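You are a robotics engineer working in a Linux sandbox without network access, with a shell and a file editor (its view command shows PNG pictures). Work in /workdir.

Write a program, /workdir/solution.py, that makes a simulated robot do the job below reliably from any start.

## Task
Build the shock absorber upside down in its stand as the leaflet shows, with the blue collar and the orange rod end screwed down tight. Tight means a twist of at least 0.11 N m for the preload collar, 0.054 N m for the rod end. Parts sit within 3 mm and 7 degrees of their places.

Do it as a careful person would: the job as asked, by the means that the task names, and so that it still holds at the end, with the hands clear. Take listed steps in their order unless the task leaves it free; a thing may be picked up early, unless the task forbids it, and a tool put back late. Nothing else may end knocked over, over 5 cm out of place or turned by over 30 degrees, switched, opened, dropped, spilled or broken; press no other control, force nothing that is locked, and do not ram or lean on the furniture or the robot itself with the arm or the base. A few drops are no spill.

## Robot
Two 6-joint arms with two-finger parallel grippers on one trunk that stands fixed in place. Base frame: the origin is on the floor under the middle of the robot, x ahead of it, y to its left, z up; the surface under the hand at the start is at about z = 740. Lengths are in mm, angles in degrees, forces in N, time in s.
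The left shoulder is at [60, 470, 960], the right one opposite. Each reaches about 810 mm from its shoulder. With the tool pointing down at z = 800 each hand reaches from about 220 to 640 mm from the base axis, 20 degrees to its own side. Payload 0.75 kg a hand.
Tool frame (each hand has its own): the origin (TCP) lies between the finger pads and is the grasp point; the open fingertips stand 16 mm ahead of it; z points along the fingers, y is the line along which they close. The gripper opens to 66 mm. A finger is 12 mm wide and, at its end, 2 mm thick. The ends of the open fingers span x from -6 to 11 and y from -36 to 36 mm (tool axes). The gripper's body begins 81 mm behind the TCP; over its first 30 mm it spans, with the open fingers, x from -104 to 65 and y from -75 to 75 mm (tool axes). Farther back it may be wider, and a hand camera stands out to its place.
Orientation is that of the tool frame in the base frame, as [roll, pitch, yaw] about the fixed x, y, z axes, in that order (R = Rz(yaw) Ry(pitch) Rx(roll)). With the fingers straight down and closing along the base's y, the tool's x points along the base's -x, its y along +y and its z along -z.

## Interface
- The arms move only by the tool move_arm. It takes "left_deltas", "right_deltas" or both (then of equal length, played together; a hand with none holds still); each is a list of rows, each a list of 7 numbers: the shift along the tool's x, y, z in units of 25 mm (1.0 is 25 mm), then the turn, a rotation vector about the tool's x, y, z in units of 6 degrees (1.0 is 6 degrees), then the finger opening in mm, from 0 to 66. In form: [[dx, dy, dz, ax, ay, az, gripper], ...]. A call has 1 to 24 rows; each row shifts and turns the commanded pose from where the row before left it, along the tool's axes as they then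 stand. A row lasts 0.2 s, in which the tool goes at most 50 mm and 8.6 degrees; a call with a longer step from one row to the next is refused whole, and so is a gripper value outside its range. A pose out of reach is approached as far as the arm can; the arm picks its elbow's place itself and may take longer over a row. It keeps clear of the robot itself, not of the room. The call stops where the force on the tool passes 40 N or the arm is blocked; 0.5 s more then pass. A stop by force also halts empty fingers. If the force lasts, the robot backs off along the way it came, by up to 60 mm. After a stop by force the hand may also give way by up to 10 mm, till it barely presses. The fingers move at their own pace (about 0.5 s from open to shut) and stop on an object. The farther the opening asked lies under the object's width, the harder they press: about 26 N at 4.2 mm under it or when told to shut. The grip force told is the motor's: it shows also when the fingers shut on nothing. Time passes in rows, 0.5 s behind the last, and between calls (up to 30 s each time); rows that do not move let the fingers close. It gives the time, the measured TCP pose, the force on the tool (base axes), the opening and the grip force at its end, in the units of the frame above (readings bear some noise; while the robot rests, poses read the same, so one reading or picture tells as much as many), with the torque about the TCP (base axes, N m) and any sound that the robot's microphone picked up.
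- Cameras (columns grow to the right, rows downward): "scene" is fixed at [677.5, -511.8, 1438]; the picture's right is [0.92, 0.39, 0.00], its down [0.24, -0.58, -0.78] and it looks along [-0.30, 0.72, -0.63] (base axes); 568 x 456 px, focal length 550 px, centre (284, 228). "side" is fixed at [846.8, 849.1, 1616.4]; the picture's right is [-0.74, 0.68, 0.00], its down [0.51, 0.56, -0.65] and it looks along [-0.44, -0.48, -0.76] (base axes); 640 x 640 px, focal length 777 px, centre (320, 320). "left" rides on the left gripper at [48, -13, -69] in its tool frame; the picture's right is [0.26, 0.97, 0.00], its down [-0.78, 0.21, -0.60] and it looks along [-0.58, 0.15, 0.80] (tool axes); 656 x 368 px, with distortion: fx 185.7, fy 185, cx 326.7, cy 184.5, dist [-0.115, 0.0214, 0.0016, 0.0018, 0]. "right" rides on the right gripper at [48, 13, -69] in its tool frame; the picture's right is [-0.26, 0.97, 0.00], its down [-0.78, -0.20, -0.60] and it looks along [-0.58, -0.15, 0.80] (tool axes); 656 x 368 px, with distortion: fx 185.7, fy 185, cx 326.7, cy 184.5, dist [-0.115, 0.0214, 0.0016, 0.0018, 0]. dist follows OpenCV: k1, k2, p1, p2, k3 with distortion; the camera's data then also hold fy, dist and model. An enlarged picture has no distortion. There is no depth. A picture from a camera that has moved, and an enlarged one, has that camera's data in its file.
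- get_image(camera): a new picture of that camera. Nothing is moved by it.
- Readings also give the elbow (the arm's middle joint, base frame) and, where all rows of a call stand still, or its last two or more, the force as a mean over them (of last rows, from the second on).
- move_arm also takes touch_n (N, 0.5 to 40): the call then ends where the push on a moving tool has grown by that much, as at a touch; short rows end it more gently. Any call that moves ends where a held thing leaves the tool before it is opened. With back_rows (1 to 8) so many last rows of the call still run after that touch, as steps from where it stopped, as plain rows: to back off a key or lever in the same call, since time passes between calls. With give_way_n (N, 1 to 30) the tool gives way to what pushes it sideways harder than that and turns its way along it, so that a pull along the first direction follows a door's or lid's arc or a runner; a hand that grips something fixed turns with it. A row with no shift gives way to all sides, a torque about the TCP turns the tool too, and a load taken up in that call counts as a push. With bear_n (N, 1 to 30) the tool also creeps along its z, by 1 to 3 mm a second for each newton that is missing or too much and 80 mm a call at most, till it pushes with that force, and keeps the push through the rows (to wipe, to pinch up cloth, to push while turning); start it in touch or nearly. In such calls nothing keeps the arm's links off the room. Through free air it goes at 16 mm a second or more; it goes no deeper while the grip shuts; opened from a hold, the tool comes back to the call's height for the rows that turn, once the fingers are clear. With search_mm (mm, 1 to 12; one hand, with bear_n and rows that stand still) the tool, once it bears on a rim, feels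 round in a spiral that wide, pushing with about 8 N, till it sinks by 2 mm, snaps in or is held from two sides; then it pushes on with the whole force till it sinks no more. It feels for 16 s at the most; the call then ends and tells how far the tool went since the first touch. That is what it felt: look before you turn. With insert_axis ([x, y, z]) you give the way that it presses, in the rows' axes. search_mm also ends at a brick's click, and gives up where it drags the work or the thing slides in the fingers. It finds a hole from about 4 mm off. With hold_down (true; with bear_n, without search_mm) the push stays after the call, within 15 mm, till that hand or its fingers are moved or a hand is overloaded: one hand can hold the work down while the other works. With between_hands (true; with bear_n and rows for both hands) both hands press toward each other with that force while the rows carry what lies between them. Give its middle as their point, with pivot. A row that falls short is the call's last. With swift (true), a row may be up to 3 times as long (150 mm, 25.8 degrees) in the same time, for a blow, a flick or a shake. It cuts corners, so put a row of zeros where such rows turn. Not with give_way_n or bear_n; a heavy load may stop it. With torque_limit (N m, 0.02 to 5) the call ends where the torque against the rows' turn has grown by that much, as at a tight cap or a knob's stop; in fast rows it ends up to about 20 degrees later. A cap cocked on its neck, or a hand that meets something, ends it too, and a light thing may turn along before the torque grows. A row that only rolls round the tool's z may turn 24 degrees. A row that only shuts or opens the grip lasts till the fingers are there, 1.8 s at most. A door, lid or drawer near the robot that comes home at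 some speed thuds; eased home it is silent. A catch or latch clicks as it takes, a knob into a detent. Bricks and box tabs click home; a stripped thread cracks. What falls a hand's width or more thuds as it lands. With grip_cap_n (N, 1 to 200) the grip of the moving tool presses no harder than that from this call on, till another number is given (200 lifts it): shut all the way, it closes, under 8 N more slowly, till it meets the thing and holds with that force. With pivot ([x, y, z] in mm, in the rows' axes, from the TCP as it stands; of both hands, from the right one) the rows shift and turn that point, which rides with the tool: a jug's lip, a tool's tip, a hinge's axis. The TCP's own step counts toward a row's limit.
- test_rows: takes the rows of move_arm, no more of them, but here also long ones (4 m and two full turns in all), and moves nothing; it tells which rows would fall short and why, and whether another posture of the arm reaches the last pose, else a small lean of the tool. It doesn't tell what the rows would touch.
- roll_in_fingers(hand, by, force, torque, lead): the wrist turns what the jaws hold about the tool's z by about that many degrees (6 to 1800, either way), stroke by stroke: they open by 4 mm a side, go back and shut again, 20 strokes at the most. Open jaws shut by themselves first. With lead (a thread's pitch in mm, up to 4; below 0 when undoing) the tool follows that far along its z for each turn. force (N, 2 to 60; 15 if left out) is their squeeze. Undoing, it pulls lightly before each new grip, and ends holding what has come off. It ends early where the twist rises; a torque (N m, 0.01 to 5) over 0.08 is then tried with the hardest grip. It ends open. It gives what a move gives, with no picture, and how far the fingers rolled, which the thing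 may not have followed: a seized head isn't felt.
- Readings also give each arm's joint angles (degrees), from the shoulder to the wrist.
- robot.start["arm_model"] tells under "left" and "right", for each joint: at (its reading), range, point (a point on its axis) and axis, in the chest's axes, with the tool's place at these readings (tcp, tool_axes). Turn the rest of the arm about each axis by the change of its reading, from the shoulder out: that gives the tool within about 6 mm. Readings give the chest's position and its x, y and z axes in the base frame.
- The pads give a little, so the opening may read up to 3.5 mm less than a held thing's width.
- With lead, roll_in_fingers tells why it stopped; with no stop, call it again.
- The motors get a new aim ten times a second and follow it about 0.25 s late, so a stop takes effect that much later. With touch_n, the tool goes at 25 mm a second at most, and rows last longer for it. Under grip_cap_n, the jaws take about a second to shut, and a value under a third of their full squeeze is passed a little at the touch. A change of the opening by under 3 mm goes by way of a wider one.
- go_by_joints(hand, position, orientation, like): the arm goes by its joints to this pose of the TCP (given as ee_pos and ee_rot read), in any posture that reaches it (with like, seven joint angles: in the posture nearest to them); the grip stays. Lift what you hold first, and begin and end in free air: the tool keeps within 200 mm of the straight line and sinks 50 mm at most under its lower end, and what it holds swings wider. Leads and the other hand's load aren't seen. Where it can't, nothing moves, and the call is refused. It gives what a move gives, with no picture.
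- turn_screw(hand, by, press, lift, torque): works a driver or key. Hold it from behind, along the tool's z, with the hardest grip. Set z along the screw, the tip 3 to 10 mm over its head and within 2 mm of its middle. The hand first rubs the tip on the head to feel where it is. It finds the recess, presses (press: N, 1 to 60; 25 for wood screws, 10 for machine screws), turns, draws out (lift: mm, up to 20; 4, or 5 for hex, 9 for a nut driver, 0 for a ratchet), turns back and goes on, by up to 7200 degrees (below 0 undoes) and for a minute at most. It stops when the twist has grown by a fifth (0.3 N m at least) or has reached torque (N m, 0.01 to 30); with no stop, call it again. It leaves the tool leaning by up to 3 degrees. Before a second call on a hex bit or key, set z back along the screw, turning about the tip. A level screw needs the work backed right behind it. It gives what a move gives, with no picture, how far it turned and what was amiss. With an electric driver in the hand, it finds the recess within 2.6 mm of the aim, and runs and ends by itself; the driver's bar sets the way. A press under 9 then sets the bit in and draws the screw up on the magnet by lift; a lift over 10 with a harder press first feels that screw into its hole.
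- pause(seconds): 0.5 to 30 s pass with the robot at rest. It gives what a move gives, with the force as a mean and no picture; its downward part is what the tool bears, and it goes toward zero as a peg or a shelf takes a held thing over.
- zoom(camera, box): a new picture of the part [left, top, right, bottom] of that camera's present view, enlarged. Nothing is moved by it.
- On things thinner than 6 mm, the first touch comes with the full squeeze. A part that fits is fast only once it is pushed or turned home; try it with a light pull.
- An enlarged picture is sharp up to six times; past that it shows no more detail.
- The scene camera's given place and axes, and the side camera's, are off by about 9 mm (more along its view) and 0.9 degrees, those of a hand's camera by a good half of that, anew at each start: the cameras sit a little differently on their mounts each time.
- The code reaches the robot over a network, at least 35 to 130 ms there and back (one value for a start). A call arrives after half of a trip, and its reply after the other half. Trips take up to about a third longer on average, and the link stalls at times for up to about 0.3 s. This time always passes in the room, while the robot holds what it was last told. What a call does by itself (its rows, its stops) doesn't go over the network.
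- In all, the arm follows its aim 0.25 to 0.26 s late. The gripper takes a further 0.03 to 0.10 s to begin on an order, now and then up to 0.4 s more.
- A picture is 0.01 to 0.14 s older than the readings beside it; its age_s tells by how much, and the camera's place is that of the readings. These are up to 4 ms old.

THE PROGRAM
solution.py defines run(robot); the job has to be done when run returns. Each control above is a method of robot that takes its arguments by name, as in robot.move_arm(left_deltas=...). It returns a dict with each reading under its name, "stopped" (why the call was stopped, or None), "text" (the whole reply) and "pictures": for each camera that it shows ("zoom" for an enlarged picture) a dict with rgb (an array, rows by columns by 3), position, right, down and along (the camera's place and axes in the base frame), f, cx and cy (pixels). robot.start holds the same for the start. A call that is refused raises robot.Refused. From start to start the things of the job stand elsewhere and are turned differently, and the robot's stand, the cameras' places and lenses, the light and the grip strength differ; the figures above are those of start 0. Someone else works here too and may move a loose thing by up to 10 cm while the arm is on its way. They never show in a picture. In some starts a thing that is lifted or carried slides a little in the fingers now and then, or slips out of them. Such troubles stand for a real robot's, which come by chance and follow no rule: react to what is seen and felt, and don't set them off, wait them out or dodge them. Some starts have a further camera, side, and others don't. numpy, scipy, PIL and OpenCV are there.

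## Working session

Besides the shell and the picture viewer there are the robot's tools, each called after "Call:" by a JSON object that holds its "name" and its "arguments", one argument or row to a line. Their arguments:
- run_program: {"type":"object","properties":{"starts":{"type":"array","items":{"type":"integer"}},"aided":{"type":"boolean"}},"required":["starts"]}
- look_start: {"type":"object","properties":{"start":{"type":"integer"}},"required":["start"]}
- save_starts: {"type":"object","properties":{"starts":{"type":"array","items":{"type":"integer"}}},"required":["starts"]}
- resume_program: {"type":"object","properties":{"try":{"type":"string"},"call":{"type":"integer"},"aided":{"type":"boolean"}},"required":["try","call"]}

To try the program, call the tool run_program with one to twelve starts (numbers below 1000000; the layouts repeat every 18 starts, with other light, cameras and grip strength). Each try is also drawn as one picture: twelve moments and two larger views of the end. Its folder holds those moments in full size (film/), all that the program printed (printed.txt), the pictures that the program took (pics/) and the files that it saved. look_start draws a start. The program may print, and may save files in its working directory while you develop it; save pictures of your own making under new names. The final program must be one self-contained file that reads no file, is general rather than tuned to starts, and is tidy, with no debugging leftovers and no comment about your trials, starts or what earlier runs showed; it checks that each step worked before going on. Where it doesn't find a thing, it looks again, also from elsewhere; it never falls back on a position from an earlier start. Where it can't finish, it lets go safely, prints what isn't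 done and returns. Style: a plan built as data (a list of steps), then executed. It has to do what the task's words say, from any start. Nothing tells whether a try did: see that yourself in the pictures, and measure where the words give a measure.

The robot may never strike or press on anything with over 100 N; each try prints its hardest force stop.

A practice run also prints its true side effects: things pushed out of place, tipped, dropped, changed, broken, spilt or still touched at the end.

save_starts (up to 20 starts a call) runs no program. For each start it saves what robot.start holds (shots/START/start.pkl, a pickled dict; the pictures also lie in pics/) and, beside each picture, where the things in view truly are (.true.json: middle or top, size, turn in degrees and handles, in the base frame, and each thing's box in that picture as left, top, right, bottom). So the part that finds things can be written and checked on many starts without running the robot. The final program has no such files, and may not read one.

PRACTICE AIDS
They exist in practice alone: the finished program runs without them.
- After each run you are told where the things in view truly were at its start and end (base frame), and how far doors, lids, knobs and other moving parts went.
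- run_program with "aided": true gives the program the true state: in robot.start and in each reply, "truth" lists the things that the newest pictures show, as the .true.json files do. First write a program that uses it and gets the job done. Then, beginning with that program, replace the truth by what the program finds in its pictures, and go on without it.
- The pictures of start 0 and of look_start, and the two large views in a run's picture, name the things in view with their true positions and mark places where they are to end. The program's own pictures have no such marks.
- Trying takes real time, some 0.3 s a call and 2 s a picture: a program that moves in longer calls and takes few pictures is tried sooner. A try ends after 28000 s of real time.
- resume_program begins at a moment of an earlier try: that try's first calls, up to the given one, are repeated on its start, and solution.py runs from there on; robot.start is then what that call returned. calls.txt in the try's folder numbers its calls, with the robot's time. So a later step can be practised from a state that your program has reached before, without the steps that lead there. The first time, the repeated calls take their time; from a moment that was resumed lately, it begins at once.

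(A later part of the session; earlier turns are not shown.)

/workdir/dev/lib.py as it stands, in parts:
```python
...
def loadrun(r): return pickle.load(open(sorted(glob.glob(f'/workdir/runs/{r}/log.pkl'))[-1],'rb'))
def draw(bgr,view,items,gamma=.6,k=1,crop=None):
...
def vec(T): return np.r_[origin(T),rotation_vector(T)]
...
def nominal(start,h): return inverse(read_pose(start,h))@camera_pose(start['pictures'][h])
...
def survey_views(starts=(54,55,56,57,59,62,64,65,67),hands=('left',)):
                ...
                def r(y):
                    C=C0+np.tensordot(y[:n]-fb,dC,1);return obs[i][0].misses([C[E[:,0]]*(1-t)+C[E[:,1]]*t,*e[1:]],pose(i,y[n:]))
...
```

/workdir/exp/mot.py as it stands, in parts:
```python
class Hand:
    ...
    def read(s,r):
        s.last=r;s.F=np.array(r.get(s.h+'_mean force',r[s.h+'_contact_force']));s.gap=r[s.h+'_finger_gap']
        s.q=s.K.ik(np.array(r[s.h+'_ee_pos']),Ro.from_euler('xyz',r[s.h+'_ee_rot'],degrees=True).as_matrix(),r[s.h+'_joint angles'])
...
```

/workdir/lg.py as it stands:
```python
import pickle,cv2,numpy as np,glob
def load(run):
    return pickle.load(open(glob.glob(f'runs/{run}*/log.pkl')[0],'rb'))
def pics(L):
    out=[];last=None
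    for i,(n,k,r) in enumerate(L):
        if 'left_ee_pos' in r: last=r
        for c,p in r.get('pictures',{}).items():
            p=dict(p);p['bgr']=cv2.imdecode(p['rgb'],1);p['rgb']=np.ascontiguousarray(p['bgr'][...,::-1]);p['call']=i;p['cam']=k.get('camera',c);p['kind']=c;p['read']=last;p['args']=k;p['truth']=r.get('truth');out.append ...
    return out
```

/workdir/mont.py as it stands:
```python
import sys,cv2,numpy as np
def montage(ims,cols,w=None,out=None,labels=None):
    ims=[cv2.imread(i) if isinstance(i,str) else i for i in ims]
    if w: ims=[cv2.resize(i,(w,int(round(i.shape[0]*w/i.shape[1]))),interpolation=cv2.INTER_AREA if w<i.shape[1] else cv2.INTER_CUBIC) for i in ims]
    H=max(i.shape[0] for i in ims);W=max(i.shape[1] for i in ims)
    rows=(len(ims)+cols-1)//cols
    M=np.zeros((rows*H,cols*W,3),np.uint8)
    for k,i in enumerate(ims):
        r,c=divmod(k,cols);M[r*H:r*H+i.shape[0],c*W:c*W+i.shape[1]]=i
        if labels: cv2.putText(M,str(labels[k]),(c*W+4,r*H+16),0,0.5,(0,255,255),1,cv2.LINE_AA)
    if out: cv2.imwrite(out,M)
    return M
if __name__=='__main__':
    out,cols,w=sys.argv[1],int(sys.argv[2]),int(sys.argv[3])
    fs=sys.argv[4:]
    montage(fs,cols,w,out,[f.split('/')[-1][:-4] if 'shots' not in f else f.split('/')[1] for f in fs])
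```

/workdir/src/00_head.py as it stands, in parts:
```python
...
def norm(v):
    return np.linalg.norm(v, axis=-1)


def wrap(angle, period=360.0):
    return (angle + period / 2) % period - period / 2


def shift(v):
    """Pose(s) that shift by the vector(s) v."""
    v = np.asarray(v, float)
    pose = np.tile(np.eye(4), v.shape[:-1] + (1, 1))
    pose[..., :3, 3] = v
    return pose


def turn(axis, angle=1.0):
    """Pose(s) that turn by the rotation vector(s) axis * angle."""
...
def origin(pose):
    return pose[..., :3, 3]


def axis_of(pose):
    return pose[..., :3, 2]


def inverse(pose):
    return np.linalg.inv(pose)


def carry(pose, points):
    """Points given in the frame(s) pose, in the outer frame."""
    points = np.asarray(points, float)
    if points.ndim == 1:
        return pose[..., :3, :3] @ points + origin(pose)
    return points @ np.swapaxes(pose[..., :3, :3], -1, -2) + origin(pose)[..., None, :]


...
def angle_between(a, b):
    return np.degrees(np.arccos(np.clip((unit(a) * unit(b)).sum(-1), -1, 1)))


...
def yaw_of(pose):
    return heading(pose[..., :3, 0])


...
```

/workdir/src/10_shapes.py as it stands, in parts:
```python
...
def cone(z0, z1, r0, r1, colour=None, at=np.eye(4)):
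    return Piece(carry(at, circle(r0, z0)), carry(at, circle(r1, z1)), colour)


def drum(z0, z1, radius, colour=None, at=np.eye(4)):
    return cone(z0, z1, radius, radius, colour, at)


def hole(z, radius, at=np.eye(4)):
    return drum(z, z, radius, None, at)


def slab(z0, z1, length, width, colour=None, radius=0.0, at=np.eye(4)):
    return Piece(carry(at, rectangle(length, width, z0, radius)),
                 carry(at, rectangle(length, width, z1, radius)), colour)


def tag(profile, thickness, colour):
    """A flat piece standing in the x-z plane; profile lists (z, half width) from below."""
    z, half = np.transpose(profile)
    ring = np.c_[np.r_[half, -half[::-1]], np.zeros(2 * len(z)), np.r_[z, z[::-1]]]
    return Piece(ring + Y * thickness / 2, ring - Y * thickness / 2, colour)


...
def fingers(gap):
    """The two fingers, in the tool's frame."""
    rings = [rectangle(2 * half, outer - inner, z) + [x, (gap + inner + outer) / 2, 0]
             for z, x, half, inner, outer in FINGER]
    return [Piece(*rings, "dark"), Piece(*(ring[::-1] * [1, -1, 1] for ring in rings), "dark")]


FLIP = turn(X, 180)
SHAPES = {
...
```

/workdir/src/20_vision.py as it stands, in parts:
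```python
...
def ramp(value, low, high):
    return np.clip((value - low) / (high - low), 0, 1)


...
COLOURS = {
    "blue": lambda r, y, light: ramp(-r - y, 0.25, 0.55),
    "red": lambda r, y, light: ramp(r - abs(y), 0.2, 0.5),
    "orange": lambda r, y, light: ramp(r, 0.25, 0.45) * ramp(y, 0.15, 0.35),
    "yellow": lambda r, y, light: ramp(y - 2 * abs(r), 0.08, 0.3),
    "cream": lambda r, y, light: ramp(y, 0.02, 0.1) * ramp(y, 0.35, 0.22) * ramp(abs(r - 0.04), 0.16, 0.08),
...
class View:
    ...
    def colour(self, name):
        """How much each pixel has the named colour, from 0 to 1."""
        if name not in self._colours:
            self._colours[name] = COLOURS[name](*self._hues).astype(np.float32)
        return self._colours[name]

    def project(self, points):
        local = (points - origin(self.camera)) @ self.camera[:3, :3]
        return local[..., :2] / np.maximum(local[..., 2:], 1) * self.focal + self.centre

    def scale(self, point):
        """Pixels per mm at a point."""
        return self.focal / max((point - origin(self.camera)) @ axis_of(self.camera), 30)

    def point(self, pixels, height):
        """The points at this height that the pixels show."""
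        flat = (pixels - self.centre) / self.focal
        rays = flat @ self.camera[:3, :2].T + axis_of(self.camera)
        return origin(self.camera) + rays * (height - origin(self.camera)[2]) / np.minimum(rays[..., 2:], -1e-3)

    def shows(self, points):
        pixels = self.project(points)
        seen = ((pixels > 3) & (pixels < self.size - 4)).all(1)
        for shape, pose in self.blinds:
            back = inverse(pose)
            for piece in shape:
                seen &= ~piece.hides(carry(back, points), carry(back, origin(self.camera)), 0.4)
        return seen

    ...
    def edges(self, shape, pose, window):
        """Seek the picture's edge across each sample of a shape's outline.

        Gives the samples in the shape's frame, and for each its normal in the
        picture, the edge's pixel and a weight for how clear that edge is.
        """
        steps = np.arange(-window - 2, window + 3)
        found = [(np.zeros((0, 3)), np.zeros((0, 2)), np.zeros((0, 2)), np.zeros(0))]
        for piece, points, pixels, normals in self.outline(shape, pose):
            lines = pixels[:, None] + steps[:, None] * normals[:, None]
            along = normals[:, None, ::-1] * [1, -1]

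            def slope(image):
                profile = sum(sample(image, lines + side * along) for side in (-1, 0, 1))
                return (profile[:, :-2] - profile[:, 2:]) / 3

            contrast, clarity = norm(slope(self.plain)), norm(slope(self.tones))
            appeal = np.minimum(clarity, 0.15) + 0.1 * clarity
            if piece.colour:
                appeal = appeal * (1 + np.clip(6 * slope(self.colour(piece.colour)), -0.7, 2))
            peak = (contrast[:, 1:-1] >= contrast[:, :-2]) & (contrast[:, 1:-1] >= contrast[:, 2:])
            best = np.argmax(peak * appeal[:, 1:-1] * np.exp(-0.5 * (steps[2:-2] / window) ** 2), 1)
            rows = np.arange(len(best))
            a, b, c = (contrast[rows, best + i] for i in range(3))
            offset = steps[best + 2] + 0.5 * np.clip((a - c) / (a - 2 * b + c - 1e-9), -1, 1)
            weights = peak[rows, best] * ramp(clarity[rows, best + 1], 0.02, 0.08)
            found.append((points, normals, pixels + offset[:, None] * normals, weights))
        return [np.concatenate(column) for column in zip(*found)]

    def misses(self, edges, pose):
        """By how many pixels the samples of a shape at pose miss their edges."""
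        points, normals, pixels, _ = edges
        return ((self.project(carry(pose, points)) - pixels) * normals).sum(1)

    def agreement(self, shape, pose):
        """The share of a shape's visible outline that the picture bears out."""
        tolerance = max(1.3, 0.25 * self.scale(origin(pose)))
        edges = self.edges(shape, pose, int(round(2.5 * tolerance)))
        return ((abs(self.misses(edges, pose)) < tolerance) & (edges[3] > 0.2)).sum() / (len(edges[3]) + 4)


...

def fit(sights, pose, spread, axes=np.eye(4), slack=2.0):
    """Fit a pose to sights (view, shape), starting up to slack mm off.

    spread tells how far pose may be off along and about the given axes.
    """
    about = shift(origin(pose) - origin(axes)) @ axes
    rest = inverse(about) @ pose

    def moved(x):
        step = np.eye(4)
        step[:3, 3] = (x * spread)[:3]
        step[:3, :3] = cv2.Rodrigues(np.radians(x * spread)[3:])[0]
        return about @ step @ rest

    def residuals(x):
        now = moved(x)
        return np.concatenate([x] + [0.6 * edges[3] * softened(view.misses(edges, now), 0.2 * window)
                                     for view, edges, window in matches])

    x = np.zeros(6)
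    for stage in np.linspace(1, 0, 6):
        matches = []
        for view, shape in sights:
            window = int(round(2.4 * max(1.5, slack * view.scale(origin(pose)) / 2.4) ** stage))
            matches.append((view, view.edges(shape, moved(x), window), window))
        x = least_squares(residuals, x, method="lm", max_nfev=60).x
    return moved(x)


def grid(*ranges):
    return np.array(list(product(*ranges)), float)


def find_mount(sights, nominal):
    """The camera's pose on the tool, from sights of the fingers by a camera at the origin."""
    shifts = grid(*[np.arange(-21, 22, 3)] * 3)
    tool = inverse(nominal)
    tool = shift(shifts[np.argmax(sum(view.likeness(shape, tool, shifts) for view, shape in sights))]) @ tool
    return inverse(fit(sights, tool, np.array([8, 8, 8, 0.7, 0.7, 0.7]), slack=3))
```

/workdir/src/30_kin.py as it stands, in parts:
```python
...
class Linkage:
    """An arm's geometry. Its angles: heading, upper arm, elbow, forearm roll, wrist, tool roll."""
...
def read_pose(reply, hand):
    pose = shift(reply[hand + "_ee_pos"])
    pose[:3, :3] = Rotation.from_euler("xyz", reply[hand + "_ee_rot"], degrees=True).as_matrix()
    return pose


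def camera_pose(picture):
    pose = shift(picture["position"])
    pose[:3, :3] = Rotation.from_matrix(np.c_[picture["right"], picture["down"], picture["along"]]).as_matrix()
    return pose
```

```bash
cd /workdir && python - <<'E'
s=open('src/10_shapes.py').read()
a=s.index('FLIP = turn')
s=s[:a]+'''def gripper(gap):
    """The whole hand, in the tool's frame: fingers, rail, motor, camera and wrist."""
    return fingers(gap) + [
        slab(-75, -45, 66, gap + 60), slab(-100, -75, 74, 154), slab(-138, -90, 76, 54, at=shift(X * -68)),
        slab(-100, -55, 36, 64, at=shift(X * 48)), slab(-225, -100, 70, 70)]


@dataclass(frozen=True, eq=False)
class Kind:
    """A thing of the job. Its origin is the middle of its foot, z is up when it is in its place."""

    name: str
    shape: list
    radius: float
    height: float
    colour: str                 # the patch by which it is spotted: colour, middle and radius
    patch: tuple
    patch_radius: float
    contrast: float = 0.9       # the likeness to expect of it
    yaws: tuple = (0,)          # the ways to try it standing
    lying: tuple = ()           # the ways to try it lying
    reversible: bool = False    # whether both ends are alike

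    def corners(self):
        return np.vstack([piece.corners for piece in self.shape])

    def middle(self, pose):
        return carry(pose, Z * self.height / 2)

    def attitudes(self):
        """The ways in which it may rest on the plane z = 0."""
        poses = [turn(Z, yaw) for yaw in self.yaws] + [turn(Z, yaw) @ turn(X, 90) for yaw in self.lying]
        return [shift(-Z * carry(pose, self.corners())[:, 2].min()) @ pose for pose in poses]


FLIP = turn(X, 180)
PAGE = shift(Y * -94) @ turn(X, 63)

STAND = Kind("stand", [slab(1.5, 12.8, 96, 72, "dark", 8), slab(12.8, 12.8, 96, 72, None, 8),
                       slab(14, 30, 31, 25, "blue"), slab(30, 30, 31, 25)],
             57, 30, "blue", (0, 0, 22), 14, 0.55, tuple(range(0, 180, 10)))
HOLDER = Kind("holder", [slab(0, 6, 176, 116, "dark", 2), slab(6, 21, 25.7, 19.5, at=shift([-50, 32.2, 0])),
                         drum(6, 14.8, 9.5, at=shift([8.4, 32.2, 0])), drum(6, 12, 1.5, at=shift([56.4, -30, 0]))],
              105, 21, "red", (-50, 32.2, 26), 10, 0.17, tuple(range(0, 360, 4)))
LEAFLET = Kind("leaflet", [slab(-3, 0, 420, 297, at=PAGE @ shift(Y * 150)),
                           slab(0.2, 0.2, 92.4, 70.6, "dark", 8, PAGE @ shift([98, 44, 0])),
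                           slab(0.3, 0.3, 15.7, 8.7, "orange", 0, PAGE @ shift([98, 44, 0]))],
               230, 265, "orange", carry(PAGE, [98, 44, 0]), 7, 0.7, tuple(range(-150, -20, 10)))
BODY = Kind("shock body", [slab(0, 15.5, 14, 8, "red"), drum(15.5, 24.9, 12, "red"), drum(24.9, 65.6, 10.05),
                           cone(65.6, 70.7, 10.05, 6.55), hole(70.7, 6.55), drum(70.7, 113.6, 2),
                           cone(113.6, 115, 2, 0.7)],
            12, 115, "red", (0, 0, 18), 10, 0.45, (0, 90), tuple(range(0, 360, 15)))
COLLAR = Kind("preload collar", [drum(0.1, 8.9, 15.95, "blue"), hole(8.9, 10.4), hole(-0.1, 10.4, FLIP)],
              16, 9, "blue", (0, 0, 5), 18, 0.9, (0,), tuple(range(0, 180, 30)), True)
BUMP_STOP = Kind("bump stop", [drum(0.7, 9.8, 7, "cream"), hole(9.8, 7), hole(10, 2.3),
                               hole(-0.7, 7, FLIP), hole(-0.5, 2.3, FLIP)],
                 7, 10.5, "cream", (0, 0, 5), 7, 0.8, (0,), tuple(range(0, 180, 30)), True)
SPRING = Kind("coil spring", [drum(0.85, 63.15, 12.8, "yellow"), hole(63.15, 11.2), hole(-0.85, 11.2, FLIP)],
              13, 64, "yellow", (0, 0, 34), 18, 0.7, (0,), tuple(range(0, 180, 15)), True)
SEAT = Kind("spring seat", [drum(0, 4, 9, "dark"), drum(4, 11.5, 14.25, "dark"), hole(11.7, 14.1), hole(11.8, 2.8),
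                            hole(0, 9, FLIP), hole(0, 2.8, FLIP)],
            14.3, 12, "dark", (0, 0, 7), 14, 0.55, (0,), tuple(range(0, 360, 30)))
ROD_END = Kind("rod end", [drum(0, 8.5, 6, "orange"),
                           tag([(8.5, 5.8), (15, 7.8), (21, 7.9), (24, 7.05), (26.6, 4.9)], 7.7, "orange"),
                           hole(3.85, 3.4, shift(Z * 18.4) @ turn(X, 90)),
                           hole(3.85, 3.4, shift(Z * 18.4) @ turn(X, -90))],
               8, 26.6, "orange", (0, 0, 15), 9, 0.8, tuple(range(0, 180, 30)), tuple(range(0, 360, 30)))
PARTS = (BODY, COLLAR, BUMP_STOP, SPRING, SEAT, ROD_END)


'''
open('src/10_shapes.py','w').write(s)
s=open('src/20_vision.py').read()
s=s.replace('''    def shows(self''','''    def patches(self, colour, radius, height):
        """The points at this height where a patch of a colour shows, the clearest first."""
        small = cv2.resize(self.colour(colour), None, fx=0.25, fy=0.25, interpolation=cv2.INTER_AREA)
        size = radius * self.scale(self.point(self.size / 2, height)) / 4
        peaks = cv2.GaussianBlur(small, (0, 0), 0.65 * size) - cv2.GaussianBlur(small, (0, 0), 1.4 * size)
        rows, columns = np.nonzero((peaks == maximum_filter(peaks, int(size) + 3)) & (peaks > 0.05))
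        order = np.argsort(-peaks[rows, columns])
        points = self.point(np.c_[columns, rows][order] * 4 + 1.5, height)
        return points[self.shows(points)]

    def shows(self''')
s=s.replace('''    shifts = grid(*[np.arange(-21, 22, 3)] * 3)''','''    shifts = grid(range(-18, 19, 3), range(-18, 19, 3), range(-27, 28, 3))''')
s+='''def merit(view, kind, pose):
    """From 0 to 1, how surely a picture shows a thing at this pose."""
    likeness = view.likeness(kind.shape, pose, np.zeros((1, 3)), 1.2)[0] / kind.contrast
    in_sight = view.shows(carry(pose, kind.corners())).mean()
    return view.agreement(kind.shape, pose) * ramp(likeness, 0.1, 0.85) * ramp(in_sight, 0.2, 0.7)


def spot(view, kind, allowed=lambda point: True):
    """The best (merit, pose) for a thing that rests on the bench, anywhere in a picture."""
    reach = np.clip(kind.radius / 5, 1.5, 3.0)
    shifts = grid(range(-4, 5), range(-4, 5), [0]) * reach
    guesses = []
    for patch in [p for p in view.patches(kind.colour, kind.patch_radius, TABLE + kind.patch[2]) if allowed(p)][:6]:
        for pose in kind.attitudes():
            middle = carry(pose, kind.patch)
            pose = shift(view.point(view.project(patch), TABLE + 2 + middle[2]) - middle) @ pose
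            likeness = view.likeness(kind.shape, pose, shifts, reach)
            guesses.append((likeness.max() / kind.contrast, shift(shifts[likeness.argmax()]) @ pose))
    guesses.sort(key=lambda guess: -guess[0])
    tilt = 12 if kind in (COLLAR, SEAT) else 3
    found = [(0.0, None)]
    for likeness, pose in guesses[:5]:
        if likeness > max(0.3, 0.6 * guesses[0][0]):
            pose = fit([(view, kind.shape)], pose, np.array([8, 8, 4, tilt, tilt, 10]), slack=1.5 * reach)
            found.append((merit(view, kind, pose), pose))
    return max(found, key=lambda each: each[0])


'''
open('src/20_vision.py','w').write(s)
E
cd dev && cat > t14.py <<'E'
from lib import *
KN={STAND:'shock stand',HOLDER:'shock parts holder',LEAFLET:'leaflet'};KN.update({k:k.name for k in PARTS})
C=pickle.load(open('cams.pkl','rb'))
for s in eval(sys.argv[1]):
    V=[p for p in survey_views((s,),('left','right')) if 'target' not in p['args']];t0=time.time();out=[]
    for k,n in KN.items():
        t=V[0]['T'].get(n);good=[];bad=[0]
        for p in V:
            m,P=spot(p['v'],k,lambda p:190<p[0]<620 and abs(p[1])<(700 if k is LEAFLET else 420))
            if P is None: continue
            d=norm((k.middle(P)-t['centre'])[:2]) if t else 99
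            if d<(8 if p['cam']=='left' else 45):
                tilt=angle_between(axis_of(P),Z);tilt=min(tilt,180-tilt);good.append((round(m*100),'!' if abs(tilt-t['tilt'])>15 or (k in(HOLDER,STAND,ROD_END) and abs(wrap(yaw_of(P)-t['yaw'],180))>12) else ''))
            else: bad.append(round(m*100))
        out.append(f"{k.name[-6:]}: {' '.join(f'{a}{b}' for a,b in sorted(good)[::-1][:3])} /{max(bad)}")
    print(s,round(time.time()-t0),' | '.join(out),flush=True)
E
(python t14.py 54,55,56,57,59 & python t14.py 62,64,65,67; wait)
```

```text
62 17 stand: 93 79 77 /3 | holder: 65 62 50 /18 | eaflet:  /40 | k body: 82 79 51 /26 | collar: 77 67 67 /23 | p stop: 38 34 33 /34 | spring: 87 81 78 /0 | g seat: 58 49 41 /15 | od end: 59 35 32 /0
54 21 stand: 81 62 56 /13 | holder: 35 34 32 /47 | eaflet:  /14 | k body: 84 83 81 /35 | collar: 96 87 /26 | p stop: 78 73 50 /33 | spring: 97 95 88 /5 | g seat: 61 57 54 /37 | od end: 63 63 47 /0
64 15 stand: 83 80 73 /4 | holder: 54 52 48 /28 | eaflet: 22 /0 | k body: 86 82 82 /11 | collar: 92 86 78 /24 | p stop: 71 64 64 /25 | spring: 94 93 88 /0 | g seat: 71 67 54 /19 | od end: 52 46 42 /0
55 17 stand: 83 81 78 /2 | holder: 69 55 50 /0 | eaflet: 47 41 /0 | k body: 86 83 81 /0 | collar: 83 77 76 /19 | p stop: 85 68 68 /16 | spring: 13 9! 6 /22 | g seat: 58 51 42! /11 | od end: 70 69 56 /0
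65 20 stand: 71 68 64 /9 | holder: 56 41 40 /44 | eaflet: 48 /10 | k body: 87 85 82 /14 | collar: 95 95 94 /25 | p stop: 74 56 56 /24 | spring: 72 33 17 /20 | g seat: 65 56! 51 /17 | od end: 86 82 69 /0
56 14 stand: 75 67 62 /6 | holder: 59 57 49 /7 | eaflet: 37 19 /0 | k body: 83 82 81 /0 | collar: 91 90 80 /42 | p stop: 78 67 65 /21 | spring: 89 77 68 /19 | g seat: 59 47! 41! /15 | od end: 75 47 37 /0
67 17 stand: 82 73 68 /0 | holder: 66 46 46 /16 | eaflet: 46 43 36 /0 | k body: 83 82 82 /0 | collar: 96 96 81 /28 | p stop: 68 58 58 /23 | spring: 87 85 80 /20 | g seat: 54 47 37 /14 | od end: 76 54 50 /13
57 20 stand: 70 69 68 /2 | holder: 43 42 41 /38 | eaflet: 33 14 /0 | k body: 86 82 73 /27 | collar: 95 89 83 /39 | p stop: 78 70 65 /22 | spring: 94 87 83 /18 | g seat: 60! 55 49! /19 | od end: 44 25 /9
59 18 stand: 76 72 70 /0 | holder: 64 56 43 /11 | eaflet: 46 39 /0 | k body: 81 80 79 /10 | collar: 95 88 82 /27 | p stop: 80 75 67 /33 | spring: 88 81 79 /17 | g seat: 58 50 48 /26 | od end: 64 38 37 /10
```

```bash
cd /workdir && python - <<'E'
s=open('src/20_vision.py').read()
s=s.replace('''            self._colours[name] = COLOURS[name](*self._hues).astype(np.float32)
''','''            image = COLOURS[name](*self._hues).astype(np.float32)
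            if name == "yellow":  # close the gaps between the spring's coils
                width = int(self.focal / 60) * 2 + 1
                disc = cv2.getStructuringElement(cv2.MORPH_ELLIPSE, (width, width))
                image = cv2.morphologyEx(image, cv2.MORPH_CLOSE, disc)
            self._colours[name] = image
''')
s=s.replace('''            appeal = np.minimum(clarity, 0.15) + 0.1 * clarity
            if piece.colour:
                appeal = appeal * (1 + np.clip(6 * slope(self.colour(piece.colour)), -0.7, 2))
''','''            fading = slope(self.colour(piece.colour)) if piece.colour else np.zeros(clarity.shape)
            contrast, clarity = (np.hypot(each, 0.15 * np.maximum(fading, 0)) for each in (contrast, clarity))
            appeal = (np.minimum(clarity, 0.15) + 0.1 * clarity) * (1 + np.clip(6 * fading, -0.7, 2))
''')
s=s.replace('''view.shows(carry(pose, kind.corners())).mean()''','''view.shows(carry(pose, np.vstack([piece.corners for piece in kind.shape if piece.colour]))).mean()''')
open('src/20_vision.py','w').write(s)
E
cd dev && cat > t15.py <<'E'
from lib import *
ims=[];lab=[]
for s,k in eval(sys.argv[1]):
    V=[p for p in survey_views((s,),('left','right')) if 'target' not in p['args']]
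    R=[(*spot(p['v'],k,lambda p:190<p[0]<620 and abs(p[1])<(700 if k is LEAFLET else 420)),p) for p in V];R.sort(key=lambda r:-r[0])
    for m,P,p in R[:3]:
        if P is None: ims.append(np.zeros((300,300,3),np.uint8));lab.append('');continue
        v=p['v'];ims.append(draw(p['bgr'],v,[(k.shape,P)],.8,crop=(carry(P,k.patch) if k is LEAFLET else k.middle(P),min(130,max(k.radius*1.8,k.height*.7)),300)))
        lab.append(f"{s} {p['call']} m{m:.2f} a{v.agreement(k.shape,P):.2f} l{v.likeness(k.shape,P,np.zeros((1,3)),1.2)[0]:.2f} t{angle_between(axis_of(P),Z):.0f}")
montage(ims,6,None,'../v/a.jpg',lab)
E
python t15.py "[(54,HOLDER),(65,HOLDER),(55,SPRING),(62,BUMP_STOP),(57,SEAT),(57,ROD_END),(54,LEAFLET),(64,LEAFLET)]"
```

```text
(no output)
```

View /workdir/v/a.jpg

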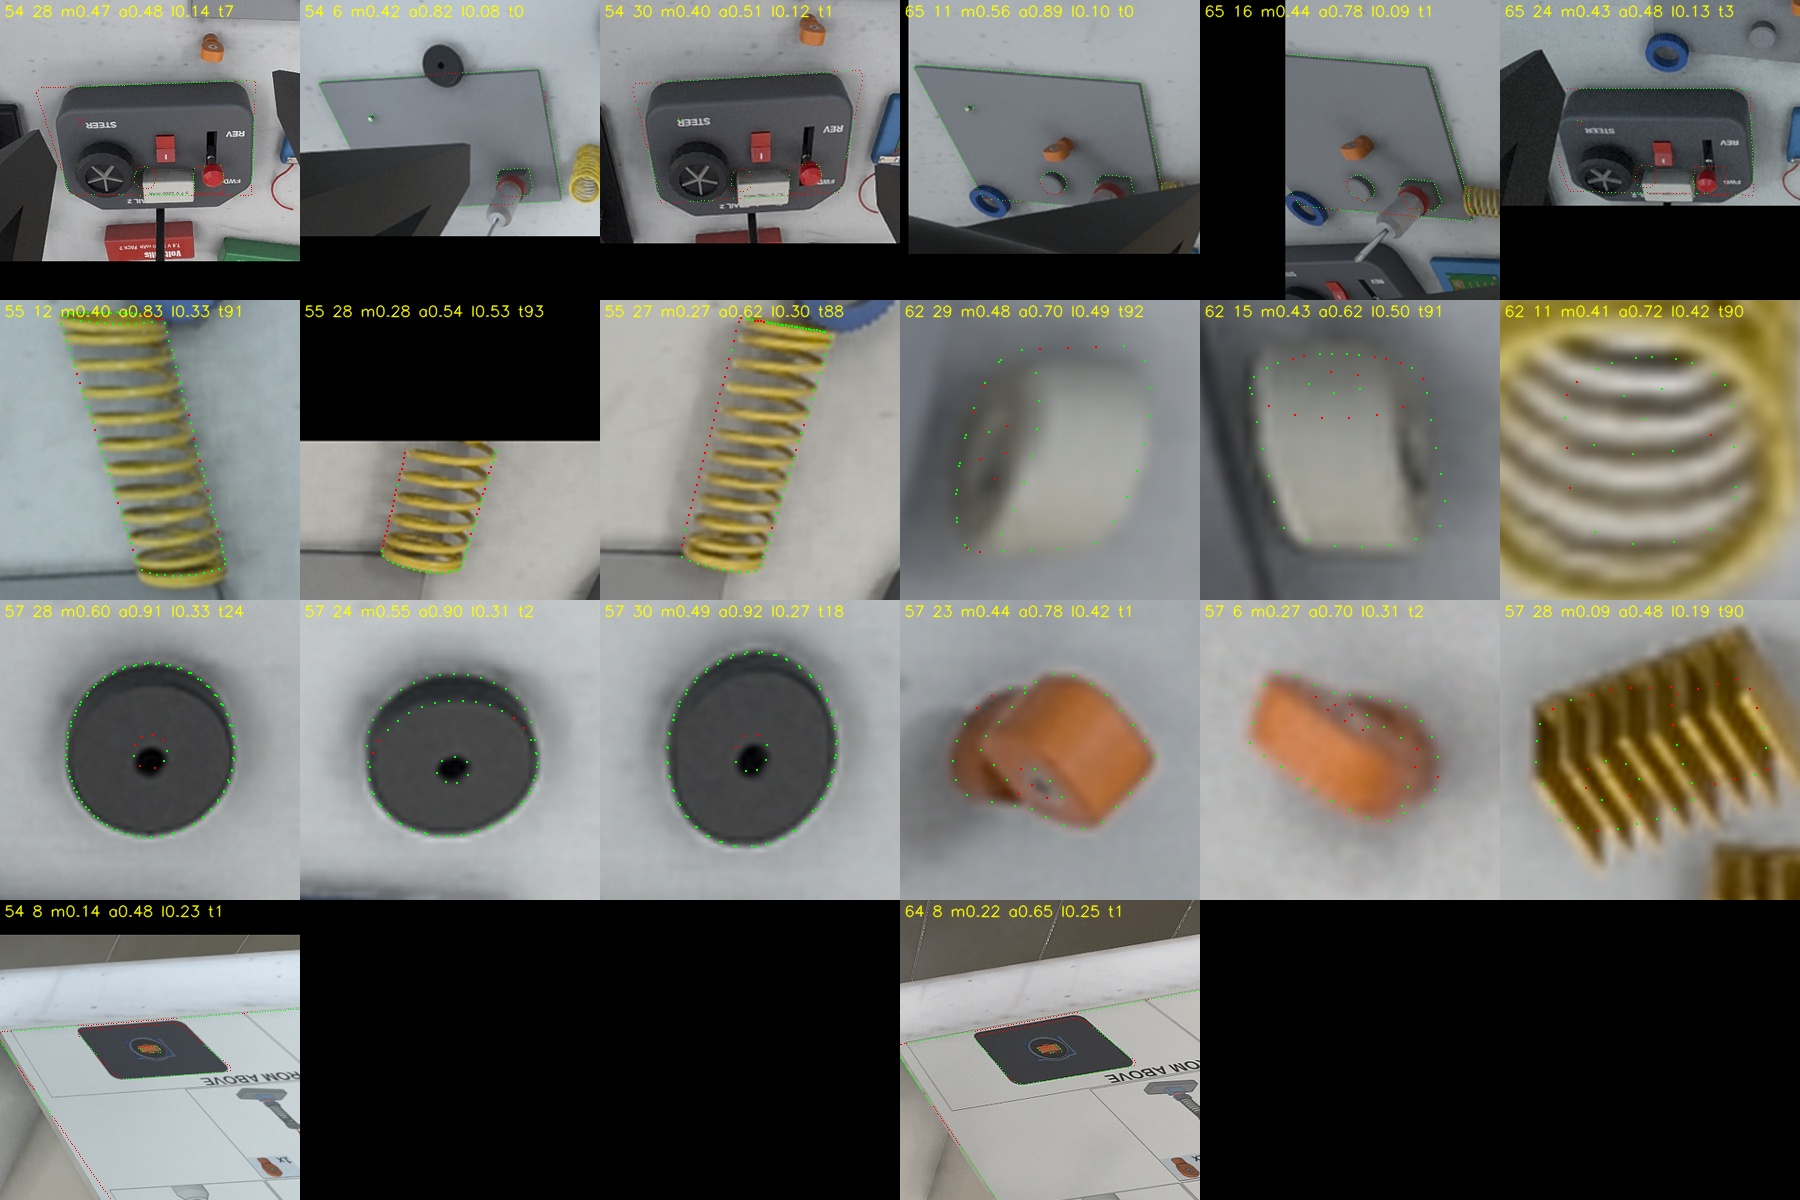

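```bash
cd /workdir && python - <<'E'
s=open('src/10_shapes.py').read()
s=s.replace('PAGE @ shift(Y * 150)','PAGE @ shift(Y * 154)').replace('[98, 44, 0]','[99.8, 42.6, 0]').replace('shift(Y * -94) @ turn(X, 63)','shift(Y * -94) @ turn(X, 62)')
for a,b in (('14, 0.55, tuple(range(0, 180, 10))','14, 0.45, tuple(range(0, 180, 10))'),('10, 0.17,','10, 0.1,'),('7, 0.7, tuple','7, 0.4, tuple'),('7, 0.8, (0,)','7, 0.6, (0,)'),('18, 0.7, (0,)','18, 0.55, (0,)'),('14, 0.55, (0,)','14, 0.35, (0,)'),('9, 0.8, tuple','9, 0.5, tuple')):
    assert a in s,a;s=s.replace(a,b)
open('src/10_shapes.py','w').write(s)
s=open('src/20_vision.py').read()
s=s.replace('ramp(y - 2 * abs(r), 0.08, 0.3)','ramp(y - 2 * abs(r), 0.06, 0.2)')
s=s.replace('''        picture, the edge's pixel and a weight for how clear that edge is.
''','''        picture, the edge's pixel, how clear that edge is, and its say in a
        vote, in which a small piece counts for more than its length.
''')
s=s.replace("np.zeros((0, 2)), np.zeros(0))]","np.zeros((0, 2)), np.zeros(0), np.zeros(0))]")
s=s.replace('''            found.append((points, normals, pixels + offset[:, None] * normals, weights))''','''            say = np.full(len(points), (len(points) + 10) ** -0.5)
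            found.append((points, normals, pixels + offset[:, None] * normals, weights, say))''')
s=s.replace("points, normals, pixels, _ = edges","points, normals, pixels = edges[:3]")
s=s.replace('''        return ((abs(self.misses(edges, pose)) < tolerance) & (edges[3] > 0.2)).sum() / (len(edges[3]) + 4)''','''        borne_out = ramp(abs(self.misses(edges, pose)), 1.6 * tolerance, 0.4 * tolerance) * ramp(edges[3], 0, 0.3)
        return borne_out @ edges[4] / (edges[4].sum() + 0.5)''')
a=s.index('    guesses.sort(')
s=s[:a]+'''    guesses.sort(key=lambda guess: -guess[0])
    likely = [pose for likeness, pose in guesses[:6] if likeness > max(0.3, 0.6 * guesses[0][0])]
    tilt = 12 if kind.may_lean() else 3
    return refine(view, kind, likely, np.array([8, 8, 4, tilt, tilt, 10]), 1.5 * reach)


def refine(view, kind, guesses, spread, slack=2.0, shifts=np.zeros((1, 3)), axes=np.eye(4)):
    """The best (merit, pose) to be had from these guesses, each first shifted to where its colours are."""
    found = [(0.0, None)]
    for pose in guesses:
        likeness = view.likeness(kind.shape, pose, shifts) / kind.contrast - 0.003 * norm(shifts)
        pose = shift(shifts[likeness.argmax()]) @ pose
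        about = shift(kind.middle(pose) - origin(axes)) @ axes
        pose = fit([(view, kind.shape)], pose, spread, about, slack)
        found.append((merit(view, kind, pose), pose))
    return max(found, key=lambda each: each[0])


'''
s=s.replace('''def fit(sights, pose, spread, axes=np.eye(4), slack=2.0):''','''def fit(sights, pose, spread, about, slack=2.0):''').replace('''    spread tells how far pose may be off along and about the given axes.
    """
    about = shift(origin(pose) - origin(axes)) @ axes
''','''    spread tells how far pose may be off, along and around the axes of the frame about.
    """
''').replace("np.array([8, 8, 8, 0.7, 0.7, 0.7]), slack=3))","np.array([8, 8, 8, 0.7, 0.7, 0.7]), tool, 3))")
open('src/20_vision.py','w').write(s)
s=open('src/10_shapes.py').read()
a=s.index('    def attitudes');b=s.index('FLIP =')
s=s[:a]+'''    def may_lean(self):
        """Whether it is flat enough to rest aslant on an edge."""
        return self.height < self.radius < 20

    def attitudes(self, aslant=False):
        """The ways in which it may rest on the plane z = 0, with its middle over the origin."""
        poses = [turn(Z, yaw) for yaw in self.yaws] + [turn(Z, yaw) @ turn(X, 90) for yaw in self.lying]
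        if aslant and self.may_lean():
            poses += [turn(Z, yaw) @ turn(X, 22) for yaw in range(0, 360, 45)] + [FLIP]
        return [shift(-np.r_[self.middle(pose)[:2], carry(pose, self.corners())[:, 2].min()]) @ pose
                for pose in poses]


'''+s[b:]
open('src/10_shapes.py','w').write(s)
E
cd dev && cat > t16.py <<'E'
from lib import *
ims=[];lab=[];KN={k.name:k for k in PARTS}
for p in survey_views(eval(sys.argv[1]),('left','right')):
    n=p['args'].get('target')
    if not n or n=='shock body': continue
    k=KN[n];t=p['T'][n];v=p['v'];t0=time.time();m0,P=spot(v,k)
    if P is None: print(p['s'],n,'not seen');continue
    c=k.middle(P);G=[shift([c[0],c[1],TABLE+2])@a for a in k.attitudes(True)]
    m,P=refine(v,k,G,np.array([5,5,3,6,6,15]),2,grid(range(-6,7),range(-6,7),[0])*1.5)
    tilt=angle_between(axis_of(P),Z);tilt=min(tilt,180-tilt) if k.reversible else tilt;e=k.middle(P)-t['centre']
    if abs(tilt-t['tilt'])>3 or m<.65 or t['tilt']>3: print(p['s'],p['cam'],n,f"{m0:.2f} {m:.2f} tilt {tilt:.0f}/{t['tilt']}",e,f"{wrap(yaw_of(P)-t['yaw'],180):.0f}" if k is ROD_END else '',round(time.time()-t0,1))
E
(python t16.py 54,55,56,57,59 & python t16.py 62,64,65,67; wait); python - <<'E'
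from lib import *
L=loadrun('016_start30');st=loadrun('005_start30')[0][2];K=Linkage(st,'left');print(K.low,K.high,Linkage(st,'right').low,Linkage(st,'right').high);N=nominal(st,'left')
print(np.array([vec(camera_pose(p)@inverse(N)@inverse(read_pose(p['read'],'left'))@shift(p['read']['left_ee_pos']))-np.r_[p['read']['left_ee_pos'],0,0,0] for p in pics(L) if p['kind']=='zoom' and p['cam']=='left']).std(0))
print({k:v for k,v in st['pictures']['left'].items() if k!='rgb'});print(L[5][2].keys(),L[5][2]['text'])
E
cat ../exp/e12.py
```

```text
62 left bump stop 0.63 0.60 tilt 63/90 [-1.98 -0.18  0.95]  0.8
62 right spring seat 0.87 0.87 tilt 6/0 [10.92 -7.04  6.88]  2.0
64 left spring seat 0.87 0.87 tilt 4/0 [-1.47 -3.45  7.95]  2.0
64 rod end not seen
64 left preload collar 0.87 0.87 tilt 12/12 [-0.01 -0.75 -0.8 ]  1.1
65 left coil spring 0.49 0.44 tilt 85/90 [-3.03 -0.03  4.89]  1.2
65 right preload collar 0.90 0.90 tilt 6/4 [  1.37 -12.58   0.42]  0.9
67 right preload collar 0.83 0.85 tilt 11/0 [-0.65 -0.15 -1.65]  1.2
54 left spring seat 0.74 0.78 tilt 26/27 [-2.7   1.12  4.62]  2.0
54 left preload collar 0.84 0.84 tilt 5/0 [-0.37 -0.84 -1.53]  1.1
55 left coil spring 0.12 0.06 tilt 1/90 [-20.88  -4.98  20.62]  1.1
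55 right spring seat 0.80 0.91 tilt 4/0 [-3.62  1.16  2.71]  1.7
56 left preload collar 0.90 0.91 tilt 19/19 [-2.36 -1.15 -0.52]  1.4
56 right spring seat 0.66 0.81 tilt 5/0 [-7.96 11.56  1.66]  1.8
57 bump stop not seen
57 spring seat not seen
57 right preload collar 0.83 0.85 tilt 17/15 [-1.59 -4.1   2.63]  1.0
59 left spring seat 0.72 0.84 tilt 26/26 [-2.82  0.38  5.94]  1.9
[-175.   -182.79   -9.19 -175.   -105.05 -175.  ] [175.    -8.79 166.81 175.   125.95 175.  ] [-175.   -182.79   -9.21 -175.   -105.02 -175.  ] [175.    -8.79 166.79 175.   125.98 175.  ]
[0.14 0.15 0.19 0.03 0.03 0.03]
{'position': array([ 291.5,  230.9, 1104.1]), 'right': array([-0.25,  0.97,  0.01]), 'down': array([0.78, 0.2 , 0.59]), 'along': array([ 0.57,  0.16, -0.81]), 'f': 185.7, 'cx': 326.7, 'cy': 184.5, 'fy': 185.0, 'dist': array([-0.12,  0.02,  0.  ,  0.  ,  0.  ]), 'model': 'radial', 'age_s': 0.038}
dict_keys(['stopped', 'text', '3.47 times; it has an f, cx and cy of its own', 'truth', 'pictures']) 3.47 times; it has an f, cx and cy of its own
def main(r):
    global N
    setup(r)
    N=()
    def tq(): return round(float(np.array(L.last['left_ft_torque'])@L.K.fk(L.q)[1][:,2]),3)
    def roll(a,step=20):
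        n=int(np.ceil(abs(a)/step));L.send([L.qc+[0,0,0,0,0,a*(i+1)/n] for i in range(n)])
    def rep():
        e=extra(L.last);t=[tq()]
        for i in range(3): L.send([L.qc]*3);t.append(tq())
        T=tell(hz());print(round(L.q[5],1),round(L.qc[5]-L.q[5],2),t,np.mean(t).round(3),L.F[2],L.gap,[T[n]['yaw'] for n in ('rod end','shock body','shock stand')],e)
    rep();print(L.last['text'])
    for a in [-4]*7+[4]*8+[-4]*8:
        roll(a);rep()
```

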